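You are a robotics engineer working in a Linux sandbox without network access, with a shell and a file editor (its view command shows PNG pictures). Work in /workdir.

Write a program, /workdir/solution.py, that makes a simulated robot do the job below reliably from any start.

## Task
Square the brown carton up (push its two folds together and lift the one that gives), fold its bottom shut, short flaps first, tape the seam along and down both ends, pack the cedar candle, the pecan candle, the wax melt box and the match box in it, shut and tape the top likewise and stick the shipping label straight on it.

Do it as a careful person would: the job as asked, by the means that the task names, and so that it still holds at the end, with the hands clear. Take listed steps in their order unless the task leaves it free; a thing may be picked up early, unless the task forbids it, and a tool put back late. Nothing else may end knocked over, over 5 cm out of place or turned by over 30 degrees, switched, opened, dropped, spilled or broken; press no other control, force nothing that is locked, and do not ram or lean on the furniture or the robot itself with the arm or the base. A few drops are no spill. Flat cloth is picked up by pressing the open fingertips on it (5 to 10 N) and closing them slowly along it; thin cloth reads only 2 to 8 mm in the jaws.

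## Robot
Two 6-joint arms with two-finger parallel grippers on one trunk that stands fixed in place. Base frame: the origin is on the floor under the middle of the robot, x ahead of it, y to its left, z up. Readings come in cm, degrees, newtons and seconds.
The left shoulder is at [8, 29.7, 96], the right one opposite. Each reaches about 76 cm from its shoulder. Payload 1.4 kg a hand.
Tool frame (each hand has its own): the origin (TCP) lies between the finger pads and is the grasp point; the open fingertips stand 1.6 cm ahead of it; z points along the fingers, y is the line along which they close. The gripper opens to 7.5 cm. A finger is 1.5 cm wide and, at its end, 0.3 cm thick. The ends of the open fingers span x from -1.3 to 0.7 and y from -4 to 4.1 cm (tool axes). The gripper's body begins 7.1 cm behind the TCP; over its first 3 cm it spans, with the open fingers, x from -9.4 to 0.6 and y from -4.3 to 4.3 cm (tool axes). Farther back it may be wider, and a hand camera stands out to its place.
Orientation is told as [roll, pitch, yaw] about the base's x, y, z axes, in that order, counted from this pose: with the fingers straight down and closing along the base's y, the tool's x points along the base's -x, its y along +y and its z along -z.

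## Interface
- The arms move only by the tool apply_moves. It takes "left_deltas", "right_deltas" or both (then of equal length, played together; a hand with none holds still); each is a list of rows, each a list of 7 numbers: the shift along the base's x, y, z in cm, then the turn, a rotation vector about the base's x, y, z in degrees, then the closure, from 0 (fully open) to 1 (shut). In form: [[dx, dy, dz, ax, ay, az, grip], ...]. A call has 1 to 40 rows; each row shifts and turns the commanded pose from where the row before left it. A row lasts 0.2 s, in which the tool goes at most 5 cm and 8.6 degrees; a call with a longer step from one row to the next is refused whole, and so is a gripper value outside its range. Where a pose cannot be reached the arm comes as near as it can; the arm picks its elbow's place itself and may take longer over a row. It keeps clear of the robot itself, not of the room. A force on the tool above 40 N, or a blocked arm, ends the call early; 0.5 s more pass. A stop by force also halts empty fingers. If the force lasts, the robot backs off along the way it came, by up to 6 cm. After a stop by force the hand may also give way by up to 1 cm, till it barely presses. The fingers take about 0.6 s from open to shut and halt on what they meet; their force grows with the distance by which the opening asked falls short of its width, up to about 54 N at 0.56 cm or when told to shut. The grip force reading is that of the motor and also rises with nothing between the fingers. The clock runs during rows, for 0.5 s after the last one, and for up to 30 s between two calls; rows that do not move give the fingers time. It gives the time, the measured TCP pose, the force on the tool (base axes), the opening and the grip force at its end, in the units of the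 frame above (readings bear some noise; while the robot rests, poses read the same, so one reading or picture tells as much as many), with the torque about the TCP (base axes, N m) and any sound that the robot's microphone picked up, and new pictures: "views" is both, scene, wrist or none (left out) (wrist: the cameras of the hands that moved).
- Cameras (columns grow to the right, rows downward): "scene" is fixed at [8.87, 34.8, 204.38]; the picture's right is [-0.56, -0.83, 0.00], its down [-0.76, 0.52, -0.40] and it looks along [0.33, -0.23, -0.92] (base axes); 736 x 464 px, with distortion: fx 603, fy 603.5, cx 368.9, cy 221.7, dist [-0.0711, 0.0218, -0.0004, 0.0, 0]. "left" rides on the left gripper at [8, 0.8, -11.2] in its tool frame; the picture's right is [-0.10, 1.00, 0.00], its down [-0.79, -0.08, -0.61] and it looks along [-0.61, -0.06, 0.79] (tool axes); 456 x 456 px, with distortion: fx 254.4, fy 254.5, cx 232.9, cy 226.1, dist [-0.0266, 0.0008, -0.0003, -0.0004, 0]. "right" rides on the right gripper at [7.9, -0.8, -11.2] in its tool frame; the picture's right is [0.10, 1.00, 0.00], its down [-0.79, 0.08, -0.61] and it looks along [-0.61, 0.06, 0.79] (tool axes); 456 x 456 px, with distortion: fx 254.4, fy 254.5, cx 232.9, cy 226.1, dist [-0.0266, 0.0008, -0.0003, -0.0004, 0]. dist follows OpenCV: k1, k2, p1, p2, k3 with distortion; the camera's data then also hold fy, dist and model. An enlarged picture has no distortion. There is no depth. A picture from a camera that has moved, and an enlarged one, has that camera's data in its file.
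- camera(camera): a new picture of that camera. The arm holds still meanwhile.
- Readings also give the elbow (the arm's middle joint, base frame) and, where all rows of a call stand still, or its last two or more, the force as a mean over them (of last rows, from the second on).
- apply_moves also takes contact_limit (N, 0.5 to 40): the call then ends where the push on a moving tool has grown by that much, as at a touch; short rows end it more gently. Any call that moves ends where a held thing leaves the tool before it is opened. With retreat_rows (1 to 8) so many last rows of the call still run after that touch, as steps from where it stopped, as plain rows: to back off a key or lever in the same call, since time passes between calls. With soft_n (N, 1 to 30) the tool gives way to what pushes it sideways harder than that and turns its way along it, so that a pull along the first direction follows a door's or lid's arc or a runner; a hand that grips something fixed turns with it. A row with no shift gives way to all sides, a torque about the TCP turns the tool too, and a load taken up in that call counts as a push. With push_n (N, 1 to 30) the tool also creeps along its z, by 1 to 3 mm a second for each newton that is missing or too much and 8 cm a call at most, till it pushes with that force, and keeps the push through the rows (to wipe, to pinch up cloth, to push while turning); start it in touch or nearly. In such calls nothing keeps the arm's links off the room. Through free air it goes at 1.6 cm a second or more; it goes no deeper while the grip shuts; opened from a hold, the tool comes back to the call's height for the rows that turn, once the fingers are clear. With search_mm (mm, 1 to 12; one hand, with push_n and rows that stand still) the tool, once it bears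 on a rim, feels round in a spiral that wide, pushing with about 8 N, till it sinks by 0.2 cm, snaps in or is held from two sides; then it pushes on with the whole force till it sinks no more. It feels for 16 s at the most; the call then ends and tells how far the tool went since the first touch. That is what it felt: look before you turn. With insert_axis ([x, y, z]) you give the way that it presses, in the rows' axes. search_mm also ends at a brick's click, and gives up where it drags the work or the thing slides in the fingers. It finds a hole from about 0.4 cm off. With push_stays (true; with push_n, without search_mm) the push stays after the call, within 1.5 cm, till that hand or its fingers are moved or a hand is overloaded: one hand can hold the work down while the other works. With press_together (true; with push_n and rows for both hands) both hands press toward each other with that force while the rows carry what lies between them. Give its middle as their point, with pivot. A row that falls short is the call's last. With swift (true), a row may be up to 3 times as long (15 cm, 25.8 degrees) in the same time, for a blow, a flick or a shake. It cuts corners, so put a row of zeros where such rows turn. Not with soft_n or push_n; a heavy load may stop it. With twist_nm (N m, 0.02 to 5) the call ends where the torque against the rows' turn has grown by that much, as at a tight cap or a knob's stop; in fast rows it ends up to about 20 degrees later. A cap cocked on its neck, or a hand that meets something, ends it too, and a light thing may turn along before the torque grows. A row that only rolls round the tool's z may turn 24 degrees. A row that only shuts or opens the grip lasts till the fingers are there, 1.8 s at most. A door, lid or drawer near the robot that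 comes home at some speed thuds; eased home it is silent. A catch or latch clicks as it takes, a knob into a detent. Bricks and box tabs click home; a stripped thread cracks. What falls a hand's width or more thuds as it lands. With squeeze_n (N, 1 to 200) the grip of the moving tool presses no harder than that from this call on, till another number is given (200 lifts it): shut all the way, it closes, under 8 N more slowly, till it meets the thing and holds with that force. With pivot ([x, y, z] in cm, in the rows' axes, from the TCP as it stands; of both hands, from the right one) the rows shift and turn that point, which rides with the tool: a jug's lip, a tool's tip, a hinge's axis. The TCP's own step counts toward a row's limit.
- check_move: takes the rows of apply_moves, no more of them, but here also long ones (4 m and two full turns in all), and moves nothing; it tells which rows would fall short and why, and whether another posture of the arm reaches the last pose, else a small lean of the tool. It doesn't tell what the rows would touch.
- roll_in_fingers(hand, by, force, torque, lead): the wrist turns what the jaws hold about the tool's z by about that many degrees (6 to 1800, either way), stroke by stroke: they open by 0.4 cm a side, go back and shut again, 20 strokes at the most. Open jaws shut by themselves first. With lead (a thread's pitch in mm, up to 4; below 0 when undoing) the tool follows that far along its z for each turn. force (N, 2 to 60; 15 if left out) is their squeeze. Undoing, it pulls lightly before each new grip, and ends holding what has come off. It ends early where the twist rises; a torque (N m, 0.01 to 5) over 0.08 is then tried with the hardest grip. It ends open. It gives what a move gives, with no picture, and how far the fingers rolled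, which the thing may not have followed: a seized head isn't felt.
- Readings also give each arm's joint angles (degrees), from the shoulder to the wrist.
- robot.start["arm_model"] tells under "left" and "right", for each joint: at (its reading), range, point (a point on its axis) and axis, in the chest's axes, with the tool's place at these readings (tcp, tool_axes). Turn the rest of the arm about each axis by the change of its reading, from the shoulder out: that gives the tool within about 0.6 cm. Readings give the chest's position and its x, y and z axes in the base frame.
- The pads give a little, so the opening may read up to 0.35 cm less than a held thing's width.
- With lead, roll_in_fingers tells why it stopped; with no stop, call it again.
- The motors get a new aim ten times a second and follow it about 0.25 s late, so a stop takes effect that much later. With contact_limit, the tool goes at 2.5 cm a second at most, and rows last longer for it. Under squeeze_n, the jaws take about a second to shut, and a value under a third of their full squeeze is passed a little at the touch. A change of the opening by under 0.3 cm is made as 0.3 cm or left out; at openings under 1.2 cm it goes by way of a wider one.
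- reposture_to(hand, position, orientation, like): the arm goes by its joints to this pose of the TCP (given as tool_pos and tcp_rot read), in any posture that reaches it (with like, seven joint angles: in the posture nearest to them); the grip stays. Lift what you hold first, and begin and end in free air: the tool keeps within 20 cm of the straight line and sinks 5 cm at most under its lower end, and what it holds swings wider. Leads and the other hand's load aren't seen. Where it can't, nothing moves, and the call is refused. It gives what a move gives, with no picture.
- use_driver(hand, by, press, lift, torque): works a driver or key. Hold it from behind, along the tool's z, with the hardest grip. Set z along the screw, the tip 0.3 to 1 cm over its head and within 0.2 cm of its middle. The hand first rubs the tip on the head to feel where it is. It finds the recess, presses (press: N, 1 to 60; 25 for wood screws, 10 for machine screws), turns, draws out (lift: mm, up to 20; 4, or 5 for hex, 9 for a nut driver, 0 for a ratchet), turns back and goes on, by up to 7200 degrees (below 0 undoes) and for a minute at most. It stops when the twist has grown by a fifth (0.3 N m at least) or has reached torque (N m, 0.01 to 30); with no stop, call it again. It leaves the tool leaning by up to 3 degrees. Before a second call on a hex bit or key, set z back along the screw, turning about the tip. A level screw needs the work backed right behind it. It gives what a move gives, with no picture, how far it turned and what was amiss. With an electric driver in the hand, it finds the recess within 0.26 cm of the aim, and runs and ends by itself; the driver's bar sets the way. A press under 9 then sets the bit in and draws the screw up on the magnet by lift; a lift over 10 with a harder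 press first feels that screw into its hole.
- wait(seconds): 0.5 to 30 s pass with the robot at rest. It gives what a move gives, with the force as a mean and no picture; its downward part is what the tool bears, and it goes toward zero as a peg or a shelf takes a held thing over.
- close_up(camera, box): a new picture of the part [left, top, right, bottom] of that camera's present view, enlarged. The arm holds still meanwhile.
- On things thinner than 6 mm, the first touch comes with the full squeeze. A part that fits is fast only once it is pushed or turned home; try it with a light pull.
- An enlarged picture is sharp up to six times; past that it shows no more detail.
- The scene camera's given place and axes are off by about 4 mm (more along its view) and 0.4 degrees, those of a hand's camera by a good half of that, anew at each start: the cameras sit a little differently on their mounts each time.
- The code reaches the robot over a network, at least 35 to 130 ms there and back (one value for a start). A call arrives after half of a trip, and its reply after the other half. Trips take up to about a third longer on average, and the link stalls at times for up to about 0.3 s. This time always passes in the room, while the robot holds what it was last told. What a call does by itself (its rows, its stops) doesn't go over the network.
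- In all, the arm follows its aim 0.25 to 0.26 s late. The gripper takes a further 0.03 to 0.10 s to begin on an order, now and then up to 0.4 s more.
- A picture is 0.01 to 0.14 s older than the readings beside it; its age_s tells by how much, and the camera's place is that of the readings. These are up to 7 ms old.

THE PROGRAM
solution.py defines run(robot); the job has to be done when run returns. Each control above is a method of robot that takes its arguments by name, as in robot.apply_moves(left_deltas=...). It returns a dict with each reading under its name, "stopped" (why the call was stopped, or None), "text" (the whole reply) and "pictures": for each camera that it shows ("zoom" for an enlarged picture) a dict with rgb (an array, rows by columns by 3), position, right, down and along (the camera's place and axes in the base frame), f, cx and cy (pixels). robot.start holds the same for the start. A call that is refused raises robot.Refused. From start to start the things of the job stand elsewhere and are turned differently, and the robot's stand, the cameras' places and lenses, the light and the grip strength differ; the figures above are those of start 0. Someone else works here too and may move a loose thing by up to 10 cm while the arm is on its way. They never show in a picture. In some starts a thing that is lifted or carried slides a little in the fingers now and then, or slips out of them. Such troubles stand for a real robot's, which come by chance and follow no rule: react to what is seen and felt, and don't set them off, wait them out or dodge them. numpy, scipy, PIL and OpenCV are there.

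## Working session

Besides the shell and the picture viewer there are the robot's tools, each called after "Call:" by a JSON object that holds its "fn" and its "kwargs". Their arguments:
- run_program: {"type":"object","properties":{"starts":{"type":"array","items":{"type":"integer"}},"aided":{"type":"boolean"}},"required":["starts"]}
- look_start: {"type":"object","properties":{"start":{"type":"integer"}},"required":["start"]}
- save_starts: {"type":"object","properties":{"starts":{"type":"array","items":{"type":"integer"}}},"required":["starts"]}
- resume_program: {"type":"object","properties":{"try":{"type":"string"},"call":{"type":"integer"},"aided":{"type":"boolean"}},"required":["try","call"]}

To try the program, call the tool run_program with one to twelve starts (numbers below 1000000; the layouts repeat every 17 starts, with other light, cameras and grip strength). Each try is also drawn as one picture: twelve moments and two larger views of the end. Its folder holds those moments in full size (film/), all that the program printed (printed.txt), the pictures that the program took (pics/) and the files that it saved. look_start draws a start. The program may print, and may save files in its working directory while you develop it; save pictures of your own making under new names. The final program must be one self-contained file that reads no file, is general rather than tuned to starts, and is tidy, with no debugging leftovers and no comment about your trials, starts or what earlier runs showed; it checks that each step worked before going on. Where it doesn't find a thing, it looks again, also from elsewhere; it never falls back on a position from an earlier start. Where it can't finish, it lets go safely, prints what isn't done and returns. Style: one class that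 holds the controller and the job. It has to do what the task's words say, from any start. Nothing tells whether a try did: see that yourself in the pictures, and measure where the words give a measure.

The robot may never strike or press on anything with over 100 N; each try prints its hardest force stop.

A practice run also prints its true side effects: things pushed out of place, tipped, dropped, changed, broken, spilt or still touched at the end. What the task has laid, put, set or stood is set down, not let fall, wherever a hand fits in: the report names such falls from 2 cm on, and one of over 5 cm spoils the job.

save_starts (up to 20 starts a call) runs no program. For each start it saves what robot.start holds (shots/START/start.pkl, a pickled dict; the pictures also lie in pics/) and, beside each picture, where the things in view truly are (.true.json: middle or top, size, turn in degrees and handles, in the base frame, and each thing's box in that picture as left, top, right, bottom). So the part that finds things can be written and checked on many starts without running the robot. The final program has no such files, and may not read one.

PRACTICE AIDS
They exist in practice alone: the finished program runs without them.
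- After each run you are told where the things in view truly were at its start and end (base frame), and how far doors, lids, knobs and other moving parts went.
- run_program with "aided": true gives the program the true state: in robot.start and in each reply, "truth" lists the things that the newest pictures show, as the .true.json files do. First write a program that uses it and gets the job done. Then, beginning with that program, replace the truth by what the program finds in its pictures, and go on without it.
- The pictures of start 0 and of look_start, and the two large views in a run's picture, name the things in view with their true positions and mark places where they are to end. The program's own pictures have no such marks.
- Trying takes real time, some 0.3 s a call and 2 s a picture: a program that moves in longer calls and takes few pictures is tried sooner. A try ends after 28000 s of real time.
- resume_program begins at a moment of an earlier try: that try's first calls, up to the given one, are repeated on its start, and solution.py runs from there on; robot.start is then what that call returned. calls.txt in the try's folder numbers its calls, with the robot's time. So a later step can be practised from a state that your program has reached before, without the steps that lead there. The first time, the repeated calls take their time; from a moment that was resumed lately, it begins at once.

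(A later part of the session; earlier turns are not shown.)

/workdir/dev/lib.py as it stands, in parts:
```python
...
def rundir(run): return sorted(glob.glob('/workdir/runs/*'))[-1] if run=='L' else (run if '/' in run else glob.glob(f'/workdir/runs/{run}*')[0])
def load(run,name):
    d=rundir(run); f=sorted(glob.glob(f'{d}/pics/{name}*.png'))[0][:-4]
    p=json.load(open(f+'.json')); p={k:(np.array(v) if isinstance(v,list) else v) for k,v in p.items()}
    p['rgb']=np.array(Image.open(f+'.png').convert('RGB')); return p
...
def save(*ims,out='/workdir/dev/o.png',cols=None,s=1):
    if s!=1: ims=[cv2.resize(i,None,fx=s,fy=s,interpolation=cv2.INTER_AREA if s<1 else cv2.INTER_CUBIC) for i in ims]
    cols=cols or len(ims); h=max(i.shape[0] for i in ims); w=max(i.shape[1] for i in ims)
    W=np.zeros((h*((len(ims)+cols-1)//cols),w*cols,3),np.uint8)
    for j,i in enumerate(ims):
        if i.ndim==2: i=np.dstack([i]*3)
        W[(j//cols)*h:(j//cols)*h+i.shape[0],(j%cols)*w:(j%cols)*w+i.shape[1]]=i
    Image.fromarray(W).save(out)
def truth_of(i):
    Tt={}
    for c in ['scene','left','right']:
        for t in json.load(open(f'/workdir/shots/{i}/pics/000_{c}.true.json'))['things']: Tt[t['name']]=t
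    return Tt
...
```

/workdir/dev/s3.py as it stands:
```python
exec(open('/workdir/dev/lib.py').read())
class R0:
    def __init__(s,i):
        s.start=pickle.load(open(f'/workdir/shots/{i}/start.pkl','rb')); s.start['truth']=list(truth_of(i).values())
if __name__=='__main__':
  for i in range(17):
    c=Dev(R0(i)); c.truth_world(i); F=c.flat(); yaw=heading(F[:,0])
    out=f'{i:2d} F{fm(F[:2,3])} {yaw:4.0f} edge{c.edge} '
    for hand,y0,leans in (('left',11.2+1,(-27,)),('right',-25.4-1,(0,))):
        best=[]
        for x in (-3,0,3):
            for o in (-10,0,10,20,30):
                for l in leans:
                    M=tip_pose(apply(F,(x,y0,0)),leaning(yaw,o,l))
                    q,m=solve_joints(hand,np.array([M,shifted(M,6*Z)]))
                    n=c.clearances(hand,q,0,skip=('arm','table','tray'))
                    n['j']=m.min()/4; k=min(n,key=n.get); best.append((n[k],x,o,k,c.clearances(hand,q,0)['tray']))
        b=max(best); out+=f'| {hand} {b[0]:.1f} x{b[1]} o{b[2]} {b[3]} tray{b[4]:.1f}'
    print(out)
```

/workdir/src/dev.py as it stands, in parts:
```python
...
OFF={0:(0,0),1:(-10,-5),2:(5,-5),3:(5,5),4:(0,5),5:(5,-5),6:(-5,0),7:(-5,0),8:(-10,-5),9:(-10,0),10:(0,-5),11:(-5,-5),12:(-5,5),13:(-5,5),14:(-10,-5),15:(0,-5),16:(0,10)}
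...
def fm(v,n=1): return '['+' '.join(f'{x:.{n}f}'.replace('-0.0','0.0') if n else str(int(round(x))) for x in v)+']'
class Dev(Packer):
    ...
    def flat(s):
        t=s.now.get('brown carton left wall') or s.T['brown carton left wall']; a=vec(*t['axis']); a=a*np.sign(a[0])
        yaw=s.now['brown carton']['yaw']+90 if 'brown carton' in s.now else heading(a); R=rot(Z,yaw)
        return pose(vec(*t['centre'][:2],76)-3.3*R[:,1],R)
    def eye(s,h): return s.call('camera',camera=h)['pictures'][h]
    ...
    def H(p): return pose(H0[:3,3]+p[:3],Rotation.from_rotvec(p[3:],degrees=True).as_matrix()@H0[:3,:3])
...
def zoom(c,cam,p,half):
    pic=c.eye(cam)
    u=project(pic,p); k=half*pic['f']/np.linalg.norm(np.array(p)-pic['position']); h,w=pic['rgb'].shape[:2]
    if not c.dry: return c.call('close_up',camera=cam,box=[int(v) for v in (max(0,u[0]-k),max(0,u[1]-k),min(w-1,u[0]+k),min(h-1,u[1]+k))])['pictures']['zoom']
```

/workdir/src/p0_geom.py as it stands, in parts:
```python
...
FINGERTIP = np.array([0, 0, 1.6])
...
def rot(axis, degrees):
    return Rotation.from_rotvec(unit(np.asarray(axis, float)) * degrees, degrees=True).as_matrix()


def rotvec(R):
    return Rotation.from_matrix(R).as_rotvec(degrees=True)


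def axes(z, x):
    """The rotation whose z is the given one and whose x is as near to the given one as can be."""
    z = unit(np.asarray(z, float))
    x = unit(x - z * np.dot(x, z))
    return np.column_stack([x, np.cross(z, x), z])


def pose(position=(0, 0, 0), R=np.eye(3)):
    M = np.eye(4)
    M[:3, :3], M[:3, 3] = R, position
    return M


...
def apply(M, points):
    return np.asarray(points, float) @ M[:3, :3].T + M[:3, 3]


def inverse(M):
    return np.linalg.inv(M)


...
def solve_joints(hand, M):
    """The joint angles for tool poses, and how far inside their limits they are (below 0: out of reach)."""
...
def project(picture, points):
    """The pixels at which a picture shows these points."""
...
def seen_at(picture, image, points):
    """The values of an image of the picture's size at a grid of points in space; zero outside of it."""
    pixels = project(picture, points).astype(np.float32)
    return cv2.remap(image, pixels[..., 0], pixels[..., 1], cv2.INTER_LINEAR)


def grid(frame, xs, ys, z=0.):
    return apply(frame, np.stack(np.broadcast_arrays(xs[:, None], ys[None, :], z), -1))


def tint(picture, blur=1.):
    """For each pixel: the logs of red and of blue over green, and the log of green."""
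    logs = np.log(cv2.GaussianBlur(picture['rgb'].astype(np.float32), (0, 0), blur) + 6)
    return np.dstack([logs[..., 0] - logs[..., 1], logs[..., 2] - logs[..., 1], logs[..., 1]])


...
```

Call:
{"fn": "run_program", "kwargs": {"starts": [5,22], "aided": true}}

```text
start 5: the program ran to its end; ended at 226 s after 101 calls; force stops 0; side effects: none; picture: runs/053_start5/film.png
truly, at the start (base frame, cm): brown carton middle [46.2, 3.0, 76.2], turned -92.0 degrees; cedar candle middle [62.0, 29.4, 78.3], turned -91.0 degrees; brown carton inside top [41.7, 3.2, 83.6], turned -92.0 degrees; pecan candle middle [54.0, 20.6, 78.3], turned -91.0 degrees; wax melt box middle [62.0, 20.4, 77.8], turned -91.0 degrees; match box middle [54.0, 29.7, 77.5], turned -91.0 degrees; shipping label middle [49.3, -35.9, 83.5], turned -118.0 degrees; brown carton back bottom flap middle [36.8, -11.1, 77.1], turned to 0.0 degrees (shut 90.0, open 0.0); brown carton back wall middle [45.6, -11.5, 77.1], turned to 178.0 degrees (shut 90.0, open 0.0); brown carton front bottom flap middle [37.5, 3.4, 76.2], turned to 0.0 degrees (shut 90.0, open 0.0); brown carton left bottom flap middle [38.0, 6.6, 76.8], turned to 0.0 degrees (shut 90.0, open 0.0); brown carton left wall middle [46.3, 6.3, 76.8], turned to 2.0 degrees (shut 90.0, open 0.0); brown carton back top flap middle [54.3, -11.8, 77.1], turned to 0.0 degrees (shut 90.0, open 0.0); brown carton front top flap middle [55.0, 2.6, 76.2], turned to 0.0 degrees (shut 90.0, open 0.0); brown carton left top flap middle [54.7, 5.9, 76.8], turned to 0.0 degrees (shut 90.0, open 0.0); teal t-shirt middle [49.1, 63.9, 79.1], its own corners (two of the hem, then the upper outer ends) [[45.9, 62.8, 76.9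], [48.5, 62.2, 76.1], [54.9, 55.3, 76.1], [46.4, 73.9, 76.2]], the middle of its top edge [53.4, 65.6, 76.2], 21% lying open
truly, at the end (base frame, cm): cedar candle middle [62.0, 29.4, 78.3], turned -91.0 degrees; brown carton inside top [41.7, 3.2, 83.6], turned -92.0 degrees; pecan candle middle [54.0, 20.6, 78.3], turned -91.0 degrees; wax melt box middle [62.0, 20.4, 77.8], turned -91.0 degrees; match box middle [54.0, 29.7, 77.5], turned -91.0 degrees; shipping label middle [49.3, -35.9, 83.5], turned -118.0 degrees; label feeder middle [51.6, -37.1, 79.7], turned -118.0 degrees; brown carton right bottom flap middle [37.1, -14.4, 76.4], turned to -0.0 degrees (shut 90.0, open 0.0); red tape gun middle [53.2, 45.5, 78.9], turned -4.0 degrees; brown carton back bottom flap middle [36.8, -11.1, 77.1], turned to 0.0 degrees (shut 90.0, open 0.0); teal t-shirt middle [49.1, 63.9, 79.1], its own corners (two of the hem, then the upper outer ends) [[45.9, 62.8, 76.9], [48.5, 62.2, 76.1], [54.9, 55.3, 76.1], [46.4, 73.9, 76.2]], the middle of its top edge [53.4, 65.6, 76.2], 21% lying open; brown carton right wall middle [45.4, -14.7, 76.4], turned to 2.0 degrees (shut 90.0, open 0.0); brown carton left bottom flap middle [38.0, 6.6, 76.8], turned to 0.0 degrees (shut 90.0, open 0.0); brown carton back wall middle [45.6, -11.5, 77.1], turned to 178.0 degrees (shut 90.0, open 0.0); order tray middle [57.9, 25.0, 76.6], turned -91.0 degrees
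truly, parts that move: brown carton back bottom flap turns from 90 (shut) to 0 (open) degrees: 0 at the start, 0 to 0 on the way, 0 at the end; brown carton back wall turns from 90 (shut) to 0 (open) degrees: 178 at the start, 178 to 178 on the way, 178 at the end; brown carton front bottom flap turns from 90 (shut) to 0 (open) degrees: 0 at the start, 0 to 0 on the way, 0 at the end; brown carton left bottom flap turns from 90 (shut) to 0 (open) degrees: 0 at the start, 0 to 0 on the way, 0 at the end; brown carton left wall turns from 90 (shut) to 0 (open) degrees: 2 at the start, 2 to 2 on the way, 2 at the end; brown carton back top flap turns from 90 (shut) to 0 (open) degrees: 0 at the start, 0 to 0 on the way, 0 at the end; brown carton front top flap turns from 90 (shut) to 0 (open) degrees: 0 at the start, 0 to 0 on the way, 0 at the end; brown carton left top flap turns from 90 (shut) to 0 (open) degrees: 0 at the start, 0 to 0 on the way, 0 at the end

start 22: the program crashed; ended at 0 s after 0 calls; force stops 0; side effects: none; picture: runs/053_start22/film.png
truly, at the start (base frame, cm): brown carton middle [46.2, 3.0, 76.2], turned -92.0 degrees; cedar candle middle [62.0, 29.4, 78.3], turned -91.0 degrees; brown carton inside top [41.7, 3.2, 83.6], turned -92.0 degrees; pecan candle middle [54.0, 20.6, 78.3], turned -91.0 degrees; wax melt box middle [62.0, 20.4, 77.8], turned -91.0 degrees; match box middle [54.0, 29.7, 77.5], turned -91.0 degrees; shipping label middle [49.3, -35.9, 83.5], turned -118.0 degrees; label feeder middle [51.6, -37.1, 79.7], turned -118.0 degrees; teal t-shirt middle [49.1, 63.9, 79.1], its own corners (two of the hem, then the upper outer ends) [[45.9, 62.8, 76.9], [48.5, 62.2, 76.1], [54.9, 55.3,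 76.1], [46.4, 73.9, 76.2]], the middle of its top edge [53.4, 65.6, 76.2], 21% lying open; red tape gun middle [53.2, 45.5, 78.9], turned -4.0 degrees; brown carton right bottom flap middle [37.1, -14.4, 76.4], turned to -0.0 degrees (shut 90.0, open 0.0); brown carton back bottom flap middle [36.8, -11.1, 77.1], turned to 0.0 degrees (shut 90.0, open 0.0); brown carton right wall middle [45.4, -14.7, 76.4], turned to 2.0 degrees (shut 90.0, open 0.0); brown carton back wall middle [45.6, -11.5, 77.1], turned to 178.0 degrees (shut 90.0, open 0.0)
truly, at the end (base frame, cm): brown carton middle [46.2, 3.0, 76.2], turned -92.0 degrees; cedar candle middle [62.0, 29.4, 78.3], turned -91.0 degrees; brown carton inside top [41.7, 3.2, 83.6], turned -92.0 degrees; pecan candle middle [54.0, 20.6, 78.3], turned -91.0 degrees; wax melt box middle [62.0, 20.4, 77.8], turned -91.0 degrees; match box middle [54.0, 29.7, 77.5], turned -91.0 degrees; shipping label middle [49.3, -35.9, 83.5], turned -118.0 degrees; label feeder middle [51.6, -37.1, 79.7], turned -118.0 degrees; teal t-shirt middle [49.1, 63.9, 79.1], its own corners (two of the hem, then the upper outer ends) [[45.9, 62.8, 76.9], [48.5, 62.2, 76.1], [54.9, 55.3, 76.1], [46.4, 73.9, 76.2]], the middle of its top edge [53.4, 65.6, 76.2], 21% lying open; red tape gun middle [53.2, 45.5, 78.9], turned -4.0 degrees; brown carton right bottom flap middle [37.1, -14.4, 76.4], turned to -0.0 degrees (shut 90.0, open 0.0); brown carton back bottom flap middle [36.8, -11.1, 77.1], turned to 0.0 degrees (shut 90.0, open 0.0); brown carton right wall middle [45.4, -14.7, 76.4], turned to 2.0 degrees (shut 90.0, open 0.0); brown carton back wall middle [45.6, -11.5, 77.1], turned to 178.0 degrees (shut 90.0, open 0.0)
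truly, parts that move: brown carton right bottom flap turns from 90 (shut) to 0 (open) degrees: -0 at the start, -0 to -0 on the way, -0 at the end; brown carton back bottom flap turns from 90 (shut) to 0 (open) degrees: 0 at the start, 0 to 0 on the way, 0 at the end; brown carton right wall turns from 90 (shut) to 0 (open) degrees: 2 at the start, 2 to 2 on the way, 2 at the end; brown carton back wall turns from 90 (shut) to 0 (open) degrees: 178 at the start, 178 to 178 on the way, 178 at the end
Traceback (most recent call last):
  File "solution.py", line 955, in run
    try: experiment(c)
         ~~~~~~~~~~^^^
  File "solution.py", line 985, in experiment
    i=c.find_start(); c.truth_world(i); c.world['carton']=(c.flat()@pose((0,-7,.5)),vec(13,19,.7))
                                                           ~~~~~~^^
  File "solution.py", line 934, in flat
    t=s.now.get('brown carton left wall') or s.T['brown carton left wall']; a=vec(*t['axis']); a=a*np.sign(a[0])
                                             ~~~^^^^^^^^^^^^^^^^^^^^^^^^^^
KeyError: 'brown carton left wall'
```

```bash
cd /workdir; cat > dev/cal.py <<'E'
exec(open('/workdir/dev/lib.py').read())
from scipy.optimize import least_squares
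run=sys.argv[1]; d=rundir(run); D=pickle.load(open(d+'/cal.pkl','rb'))
zs=[load(d,f.split('/')[-1][:-4]) for f in sorted(glob.glob(d+'/pics/*zoom.png'))]
k=10; xs=np.arange(25,85,1/k); ys=np.arange(-50,70,1/k); P=grid(np.eye(4),xs,ys,76.)
def rect(p,blur=0):
    g=cv2.cvtColor(p['rgb'],cv2.COLOR_RGB2GRAY).astype(np.float32)+1
    if blur: g=cv2.GaussianBlur(g,(0,0),blur)
    im=seen_at(p,g,P); im[((P-p['position'])@p['along'])<3]=0; return im
ref=np.zeros(P.shape[:2],np.float32)
for z in zs: r=rect(z,.8); ref=np.where(cv2.erode(r,np.ones((5,5)))>0,r,ref)
def hp(im):
    l=np.log(im+5); return cv2.GaussianBlur(l,(0,0),1)-cv2.GaussianBlur(l,(0,0),6)
R=hp(ref)
def moved(p,M):
    q=dict(p); q['position']=apply(M,p['position'])
    for n in('right','down','along'): q[n]=M[:3,:3]@p[n]
    return q
def matches(p,reach,h=22):
    im=rect(p,.6); H=hp(im); ok=cv2.erode((im>0).astype(np.uint8),np.ones((2*h+12,)*2)); out=[]
    for i in range(h+reach,len(xs)-h-reach,18):
        for j in range(h+reach,len(ys)-h-reach,18):
            if not ok[i,j] or np.linalg.norm(P[i,j]-p['position'])>60: continue
            m=cv2.matchTemplate(R[i-h-reach:i+h+reach+1,j-h-reach:j+h+reach+1],H[i-h:i+h+1,j-h:j+h+1],cv2.TM_CCOEFF_NORMED)
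            a,b=np.unravel_index(m.argmax(),m.shape)
            if m[a,b]>.5: out.append((P[i,j],P[i+a-reach,j+b-reach]))
    return np.array(out)
def solve(p,tip):
    M=np.eye(4)
    for reach in (45,12,6):
        q=moved(p,M); m=matches(q,reach)
        if len(m)<8: return None,0
        uv=project(q,m[:,0]); Kc=np.array([[p['f'],0,p['cx']],[0,p['fy'],p['cy']],[0,0,1]])
        ok,rv,tv,inl=cv2.solvePnPRansac(m[:,1],uv,Kc,np.array(p['dist']),reprojectionError=2.5 if reach>20 else 1.5,iterationsCount=2000,flags=cv2.SOLVEPNP_SQPNP)
        if not ok: return None,0
        rv,tv=cv2.solvePnPRefineLM(m[inl[:,0],1],uv[inl[:,0]],Kc,np.array(p['dist']),rv,tv)
        C=inverse(pose(tv[:,0],cv2.Rodrigues(rv)[0])); M=C@inverse(pose(p['position'],axes(p['along'],p['right'])))
    return M,(len(inl),len(m))
res=[]
for h,Mr,q,p,aim in D:
    tip=apply(Mr,FINGERTIP); M,n=solve(p,tip)
    if M is None: print(h,'fail'); continue
    print(h[0],fm(solve_joints(h,Mr)[0],0),n,'tip',fm(apply(M,tip)-tip),'rot(tool)',fm(Mr[:3,:3].T@rotvec(M[:3,:3])))
    res.append((h,Mr,M,n))
pickle.dump(res,open('/tmp/cal_res.pkl','wb')); save(np.clip(ref,0,255).astype(np.uint8)[::-1,::-1])
E
time python3 dev/cal.py 053_start5
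```

```text
l [-24 21 76 70 -29 -74] (20, 84) tip [3.3 1.5 -1.3] rot(tool) [-2.4 6.2 -0.7]
l [-21 41 56 79 0 -49] (13, 101) tip [7.1 3.3 -3.2] rot(tool) [-3.5 41.8 -3.1]
l [-42 23 71 71 -1 -37] (37, 90) tip [36.8 -6.5 -1.7] rot(tool) [-10.0 98.0 -12.4]
l [-11 30 73 76 -11 -90] (29, 128) tip [2.0 5.9 -0.1] rot(tool) [-3.2 25.3 1.0]
l [-70 29 94 62 69 42] (20, 343) tip [2.2 -0.4 1.0] rot(tool) [5.1 -1.1 5.1]
l [-8 49 39 86 8 54] (12, 49) tip [2.1 2.6 -1.1] rot(tool) [8.3 -1.5 2.2]
l [-19 53 38 85 -20 -72] (26, 120) tip [8.3 4.1 -2.2] rot(tool) [-20.0 34.2 -12.9]
l [-48 36 109 -3 62 99] (20, 179) tip [4.9 3.8 -2.6] rot(tool) [-8.1 -10.0 0.7]
l [-64 48 71 61 64 64] (26, 109) tip [0.8 0.8 0.6] rot(tool) [2.2 -3.7 3.4]
l [-41 -15 118 58 50 77] (65, 254) tip [5.7 -2.7 1.5] rot(tool) [11.7 -1.0 9.0]
l [-34 7 86 73 31 55] (62, 242) tip [5.9 -5.5 -0.5] rot(tool) [11.7 12.4 11.1]
l [-26 8 132 -10 -25 -105] (125, 300) tip [-0.5 0.6 -2.0] rot(tool) [2.4 1.0 2.1]
l [-32 46 42 81 -28 -21] (6, 43) tip [1.5 3.1 -3.3] rot(tool) [7.5 -0.3 8.7]
l [-58 9 99 47 66 92] (32, 423) tip [12.0 1.0 3.4] rot(tool) [11.9 -19.2 8.3]
l [-56 17 80 81 43 52] (75, 303) tip [8.3 -4.7 -0.1] rot(tool) [18.7 3.2 12.8]
l [12 52 48 83 -45 -68] (32, 131) tip [3.7 0.1 -0.3] rot(tool) [-10.1 -1.5 -7.1]
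l [-59 14 112 44 43 30] (16, 110) tip [16.9 -6.6 13.2] rot(tool) [51.3 16.5 25.8]
l [-13 29 80 70 -39 -55] (22, 220) tip [-3.5 -5.1 5.9] rot(tool) [-2.0 -5.6 -7.2]
l [-38 24 74 52 -32 -79] (68, 250) tip [2.0 4.9 -5.9] rot(tool) [9.7 8.4 3.7]
l [-31 3 85 75 9 -69] (23, 210) tip [18.1 9.1 8.2] rot(tool) [-10.6 41.5 -4.9]
l [-44 26 79 67 4 -78] (10, 66) tip [17.8 2.7 7.8] rot(tool) [-23.1 58.1 -3.0]
l [-18 9 101 55 -45 -65] (71, 202) tip [1.8 4.4 -5.4] rot(tool) [5.7 8.2 3.1]
r [58 49 53 60 -31 -57] (11, 36) tip [14.6 16.1 4.9] rot(tool) [-59.9 18.7 -36.0]
r [17 25 74 65 12 85] (18, 304) tip [0.3 0.7 0.0] rot(tool) [-2.4 -0.1 -2.0]
r [39 -13 123 31 -48 -82] (82, 216) tip [-1.4 1.2 -1.4] rot(tool) [6.9 1.3 1.7]
r [13 6 101 56 -8 -41] (8, 98) tip [1.1 -1.6 -0.2] rot(tool) [-0.7 -2.6 -1.1]
r [43 16 93 75 -54 -42] (66, 235) tip [-0.8 0.7 -5.2] rot(tool) [8.1 0.0 6.7]
r [53 42 75 86 -48 -33] (25, 172) tip [2.3 0.5 0.5] rot(tool) [-5.8 -7.0 -3.1]
r [29 20 83 71 -40 -69] (24, 130) tip [6.1 4.8 2.1] rot(tool) [-9.3 5.5 -10.8]
r [26 53 41 72 22 73] (11, 56) tip [-17.1 -0.4 -9.2] rot(tool) [-67.8 -30.9 -17.8]
r [33 17 87 69 -19 -71] (22, 122) tip [7.4 15.9 6.1] rot(tool) [-25.5 27.0 -7.9]
r [4 14 79 89 49 12] (48, 92) tip [22.9 34.9 -0.8] rot(tool) [69.1 17.5 32.8]
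r [32 38 77 82 -42 -69] (39, 211) tip [-0.3 -0.1 -1.5] rot(tool) [7.6 -2.0 3.1]
r [17 4 89 85 -17 -32] (30, 111) tip [21.3 9.9 0.7] rot(tool) [-19.7 45.9 -18.9]
r [47 30 68 76 1 32] (17, 47) tip [-6.2 10.9 12.3] rot(tool) [19.2 5.2 11.2]
r [37 41 46 89 -24 -10] (15, 101) tip [25.5 15.1 1.3] rot(tool) [-21.7 63.2 -33.0]
r [39 41 49 72 29 58] (30, 82) tip [18.4 16.1 0.8] rot(tool) [43.1 28.2 28.7]
r [53 6 122 24 -54 -66] (120, 299) tip [-1.4 0.5 -0.3] rot(tool) [5.3 -0.6 2.3]
r [1 -14 121 47 31 83] (24, 99) tip [20.8 -4.8 1.5] rot(tool) [38.8 18.4 30.0]
r [18 27 57 87 13 -66] (22, 62) tip [4.7 34.3 -1.7] rot(tool) [-0.8 83.1 -8.4]
r [-17 18 99 68 44 59] (16, 286) tip [17.1 2.5 5.4] rot(tool) [38.3 -3.5 28.9]
r [35 29 82 51 -34 -60] (14, 161) tip [5.2 4.5 -0.8] rot(tool) [-14.6 9.1 -14.7]
r [-12 42 62 79 36 -6] (10, 26) tip [1.0 0.7 10.6] rot(tool) [21.8 6.5 16.0]
r [22 15 103 42 19 48] (15, 41) tip [30.1 7.0 11.2] rot(tool) [50.5 62.0 33.9]
real	1m2.452s
user	0m59.697s
sys	0m1.724s
```

```bash
cd /workdir; cat src/p3_open.py src/p4_turn.py; cat > dev/t.py <<'E'
exec(open('/workdir/dev/s3.py').read().split("if __name__")[0])
FL={}
for i in range(17):
    T={}
    for j in (i,i+17,i+34):
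        if j<37: T.update(truth_of(j))
    pickle.dump(T,open(f'/workdir/dev/T{i}.pkl','wb'))
    c=Dev(R0(i)); c.T=T; c.now=T; FL[i]=c.flat()
    if 'red tape gun' not in T or 'label feeder' not in T: print(i,'missing',[n for n in ('red tape gun','label feeder','order tray') if n not in T])
pickle.dump(FL,open('/workdir/dev/FL.pkl','wb'))
rows=[]
for j in range(37):
    s=pickle.load(open(f'shots/{j}/start.pkl','rb')); ox,oy=OFF[j%17]
    for cam in ('scene','right'):
        p=s['pictures'][cam]; t=tint(p)
        a=seen_at(p,t,grid(FL[j%17],np.arange(-11,11,.5),np.arange(-23,9,.5),.8)).reshape(-1,3); a=a[(a[:,0]>.05)&(a[:,1]<-.15)]
        w=seen_at(p,t,grid(np.eye(4),np.arange(31,66,.5)+ox,np.arange(-50,50,.5)+oy,76)).reshape(-1,3); w=w[(w[:,0]>.05)&(w[:,1]<-.15)]
        if len(a)>200:
            a=np.median(a,0); w=np.median(w[w[:,0]>a[0]+.12],0); rows.append((cam=='scene',*a,*(w-a)))
rows=np.array(rows)
for k in (1,0): r=rows[rows[:,0]==k,1:]; print(len(r),'min',r.min(0),'med',np.median(r,0),'max',r.max(0))
E
python3 dev/t.py
```

```text
    # ---- squaring the carton up

    def best(self, options, score, what):
        """The option with the highest score, which is its room in cm."""
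        room, choice = max(((score(option), k) for k, option in enumerate(options)))
        self.log_(what, options[choice], room)
        if room < -1.5:
            raise RuntimeError(f'no room to {what}')
        return options[choice]

    def fold_pose(self, hand, flat, angle, along, outward, standoff=0., lean=None):
        """The pose of a shut hand at its fold of the carton, whose short walls stand at this angle."""
        if hand == 'left':
            point = (along, LENGTH / 2 + .7 + standoff, np.interp(angle, [80, 95], [0, .5]))
            usual = -np.clip(angle - 66, 27, 50)
        else:
            out, down = np.interp(angle, [0, 90, 125], [0, .6, 1.2]), np.interp(angle, [0, 20, 90], [0, .4, .8])
            point = (along, -LENGTH / 2 - WIDTH * cos(angle) - standoff - out, WIDTH * sin(angle) - down)
            usual = np.interp(angle, [15, 80], [0, -12])
        return tip_pose(apply(flat, point), leaning(heading(flat[:, 0]), outward, usual if lean is None else lean))

    def opening_place(self, flat):
        """Where the carton has room to be bent over, near where it lies."""
        def room(frame):
            clear = min(box_gap(np.c_[points, 0 * points[:, 0]], box)
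                        for points in (plate_points(carton_plates(lying(frame, a), angle=a)) for a in (70, OVERBEND))
                        for name, box in self.world.items() if not name.startswith(('table', 'carton')))
            hands = [self.room(hand, [self.fold_pose(hand, frame, angle, 0, 26 - 4 * SIDE[hand]) for angle in angles], 0,
                               ('arm', 'table', 'carton')) for hand, angles in
                     (('left', (90, 125)), ('right', (90, 125)))]
            return min(2.5, clear, *hands) - .02 * np.linalg.norm(frame[:2, 3] - self.bench[:2])
        frames = [pose((self.bench[0] + x, self.bench[1] + y, TABLE), rot(Z, yaw)) for x in (-3, 0, 3)
                  for y in (-8, -5, -2, 1) for yaw in (0, heading(flat[:, 0]) / 2)]
        return self.best(frames, room, 'open the carton')

    def meet_folds(self, flat):
        """Feels for the table beside each fold with the shut fingers, and pushes the carton against the left ones."""
        across, leans = flat[:3, 1], {'left': -25, 'right': -15}

        def stances(option):
            along, shift = option

            def room(hand, outward):
                entry = self.fold_pose(hand, flat, 0, along, outward, .7, leans[hand])
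                path = [shifted(entry, 6 * Z), entry, self.fold_pose(hand, flat, 0, along, outward, SIDE[hand] * shift)]
                return min(2.5, self.room(hand, path, 0, ('arm', 'table', 'carton'))) - .01 * abs(outward - 12)
            return {hand: max((room(hand, outward), outward) for outward in (0, 10, 20, 30)) for hand in SIDE}

        along, shift = self.best(list(itertools.product((-2.5, 0, 2.5), (.5, 1.5, 2.5))), lambda option: min(
            stances(option).values())[0] - .1 * abs(option[0]) - .2 * option[1], 'reach the folds')
        outward = {hand: stance[1] for hand, stance in stances((along, shift)).items()}
        entry = lambda hand: self.fold_pose(hand, flat, 0, along, outward[hand], .6, leans[hand])
        for hand in SIDE:
            self.travel(hand, shifted(entry(hand), 7 * Z), gap=0)
        self.follow({hand: [shifted(entry(hand), 3 * Z)] for hand in SIDE}, step=1.5)
        seen = {hand: 0 if self.dry else self.fold_offset(hand, flat, along) for hand in SIDE}
        places = {hand: shifted(entry(hand), seen[hand] * across + self.lag(hand) * (1, 1, 0)) for hand in SIDE}
        self.follow({hand: [shifted(M, 3 * Z), shifted(M, -1.2 * Z)] for hand, M in places.items()}, step=1.2, hold=2)
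        floor = {hand: self.tip(hand)[2] - TABLE for hand in SIDE}
        stand = lambda hand: shifted(self.fold_pose(hand, flat, 0, along, outward[hand]), errors[hand])
        errors = {hand: (seen[hand] - seen['left']) * across + floor[hand] * Z for hand in SIDE}
        flat = shifted(flat, across * (seen['left'] + shift))
        if shift > .5:
            self.move('left', shifted(self.aim['left'], 2 * Z), shifted(stand('left'), .8 * Z), step=1)
        for push in (4, 9):
            self.follow({'left': [loaded('left', stand('left'), -(push - 4) * across - 8 * Z)],
                         'right': [loaded('right', stand('right'), push * across - 3 * Z)]}, step=.7, hold=2)
        self.note_('met', list(floor.values()))
        return flat, along, errors, outward

    def square_up(self, flat, goal):
        """Pushes the folds together, lifts the right one, and bends the carton so far over that it springs back square."""
        flat, along, errors, outward = self.meet_folds(flat)

        def pushing(angle, push, slid=0., lift=0., drag=0.):
            frame = blend(flat, goal, slid)
            leans = {'left': np.interp(slid, [0, 1], [outward['left'], 22]),
                     'right': np.interp(angle, [15, 75], [outward['right'], 30])}
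            left, right = (shifted(self.fold_pose(hand, frame, angle, along, leans[hand]), errors[hand]) for hand in SIDE)
            force = push * unit(apply(left, FINGERTIP) - apply(right, FINGERTIP))
            extra = drag * unit(goal[:3, 3] - flat[:3, 3]) - np.interp(angle, [75, 90], [6, 0]) * Z
            return loaded('left', left, extra - force * (1, 1, 0)), loaded('right', shifted(right, lift * Z), force)

        def run(*states, **options):
            self.follow(dict(zip(SIDE, zip(*states))), **options)

        run(pushing(0, 8), pushing(0, 8, lift=2.2), pushing(0, 30, lift=2.2), step=.8, turn=2, hold=3)
        run(pushing(14, 19), pushing(30, 14), step=.7, turn=2)
        self.note_('30', np.linalg.norm(self.tip('left') - self.tip('right')))
        run(*(pushing(angle, push) for angle, push in ((45, 10), (60, 7.5), (75, 6), (85, 5), (95, 4.5))), step=1, turn=3)
        run(pushing(95, 4.5, .05, drag=2), pushing(95, 4.5, 1, drag=2), step=1, turn=3)
        self.note_('slid')
        run(pushing(110, 4.5, 1), pushing(124, 4.5, 1), step=1, turn=3, hold=3)
        self.note_('124')
        run(pushing(110, 2, 1), pushing(95, 1, 1), pushing(80, 0, 1), step=1.5, turn=3)
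        across = goal[:3, 1]
        self.follow({'left': [shifted(self.aim['left'], 3 * across), shifted(self.aim['left'], 7 * across + 9 * Z)],
                     'right': [shifted(self.aim['right'], -6 * across), shifted(self.aim['right'], 6 * Z - 7 * across)]})

    def bend_over(self, K, angle, farthest):
        """Presses on top of the lying carton and takes it over to the farthest angle."""
        yaw = heading(K[:3, 0]) - 90
        flat = pose((*apply(K, (WIDTH / 2 * cos(angle), -WIDTH / 2 * sin(angle), 0))[:2], TABLE), rot(Z, yaw))
        across = flat[:3, 1]

        def on_top(at, press, push=0., lift=0.):
            point = apply(flat, (0, 4 - LENGTH / 2 - WIDTH * cos(at), WIDTH * sin(at) + 2 * CARD + lift))
            return loaded('right', tip_pose(point, leaning(yaw, 22, 0)), push * across - press * Z)

        self.travel('right', on_top(angle, 0, lift=4), gap=2)
        self.move('right', on_top(angle, 4, 1), step=1)
        way = np.linspace(angle, farthest, 8)[1:]
        self.move('right', *(on_top(at, np.interp(at, [75, 90, 120, 150], [6, 9, 8, 6]),
                                    np.interp(at, [75, 100, 130], [2.5, 3, 0])) for at in way), step=1, hold=3)
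        self.note_('bent')
        self.move('right', *(on_top(at, np.interp(at, [100, farthest], [0, 3])) for at in np.linspace(farthest, 95, 5)[1:]),
                  on_top(92, 0, lift=4), step=1)

    # ---- turning the carton

    def pinch_pose(self, hand, K, grip, lean, swing, standoff=0.):
        """The pose of a shut hand whose fingertips meet a short wall at the grip (y, z in the carton's frame)."""
        side = SIDE[hand]
        R = rot(Z, heading(K[:3, 0]) - 90) @ rot(Y, -swing) @ rot(X, -side * lean) @ DOWN
        return tip_pose(apply(K, (side * (LENGTH / 2 + CARD + .2 + standoff), *grip)), R)

    def carry(self, K, goal, grip, folds=None, lift=1.):
        """Takes the carton between two fingertips, on which it turns till the grip is uppermost, and sets it down."""
        way = carry_path(K, goal, plate_corners(carton_plates(np.eye(4), folds)), lift)
        turn = rotvec(goal[:3, :3] @ K[:3, :3].T) @ K[:3, 0]
        self.place_carton(K, folds)

        def poses(hand, style):
            lean, first, last = style
            return [self.pinch_pose(hand, at, grip, lean, swing) for at, swing in zip(way, np.linspace(first, last, len(way)))]

        def score(hand, style):
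            path = poses(hand, style)
            ends = [self.pinch_pose(hand, at, grip, style[0], swing, 3) for at, swing in ((K, style[1]), (goal, style[2]))]
            helps = (style[1] - style[2]) * np.sign(turn) * (abs(turn) > 30)
            return (min(2.5, self.room(hand, [ends[0], *path[::2], path[-1], ends[1]], 0, ('arm', 'carton')))
                    + .005 * helps - .02 * abs(style[0] - 40))

        styles = list(itertools.product((32, 40, 50), (0, 15, 30, 45, 60), (0, 15, 30, 45)))
        style = {hand: self.best(styles, lambda s: score(hand, s), 'hold the carton') for hand in SIDE}
        off = lambda at, end, standoff: {hand: [self.pinch_pose(hand, at, grip, style[hand][0], style[hand][end], standoff)]
                                         for hand in SIDE}
        for hand, (M,) in off(K, 1, 3).items():
            self.travel(hand, M, gap=0)
        self.follow(off(K, 1, .8), step=1)
        lags = {hand: self.lag(hand) - K[:3, 0] * (self.lag(hand) @ K[:3, 0]) for hand in SIDE}
        paths = {hand: [loaded(hand, shifted(M, lags[hand]), -SIDE[hand] * PINCH * at[:3, 0])
                        for at, M in zip(way, poses(hand, style[hand]))] for hand in SIDE}
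        self.follow({hand: [shifted(M, lags[hand]), paths[hand][0]] for hand, (M,) in off(K, 1, 0).items()}, step=.8, hold=2)
        self.note_('held')
        for part in (slice(1, 5), slice(5, 10), slice(10, 11)):
            self.follow({hand: path[part] for hand, path in paths.items()}, step=1, turn=3, hold=2)
            self.note_(part.stop)
        self.follow({hand: [shifted(path[-1], -.4 * Z)] for hand, path in paths.items()}, step=.5, hold=2)
        self.note_('down')
        self.follow(off(goal, 2, 3.5), step=.8)
        self.place_carton(goal, folds)
        self.note_('off')
0 missing ['label feeder']
3 missing ['red tape gun', 'order tray']
7 missing ['red tape gun', 'label feeder', 'order tray']
9 missing ['red tape gun', 'label feeder']
12 missing ['red tape gun']
13 missing ['label feeder', 'order tray']
14 missing ['label feeder']
15 missing ['red tape gun', 'label feeder', 'order tray']
37 min [ 0.16 -0.38  4.72  0.18 -0.08 -0.52] med [ 0.21 -0.35  4.86  0.21 -0.03 -0.35] max [ 0.27 -0.31  5.02  0.23 -0.01 -0.26]
37 min [ 0.13 -0.38  4.88  0.17 -0.08 -0.49] med [ 0.2  -0.33  5.09  0.2  -0.05 -0.32] max [ 0.28 -0.28  5.24  0.22 -0.03 -0.21]
```

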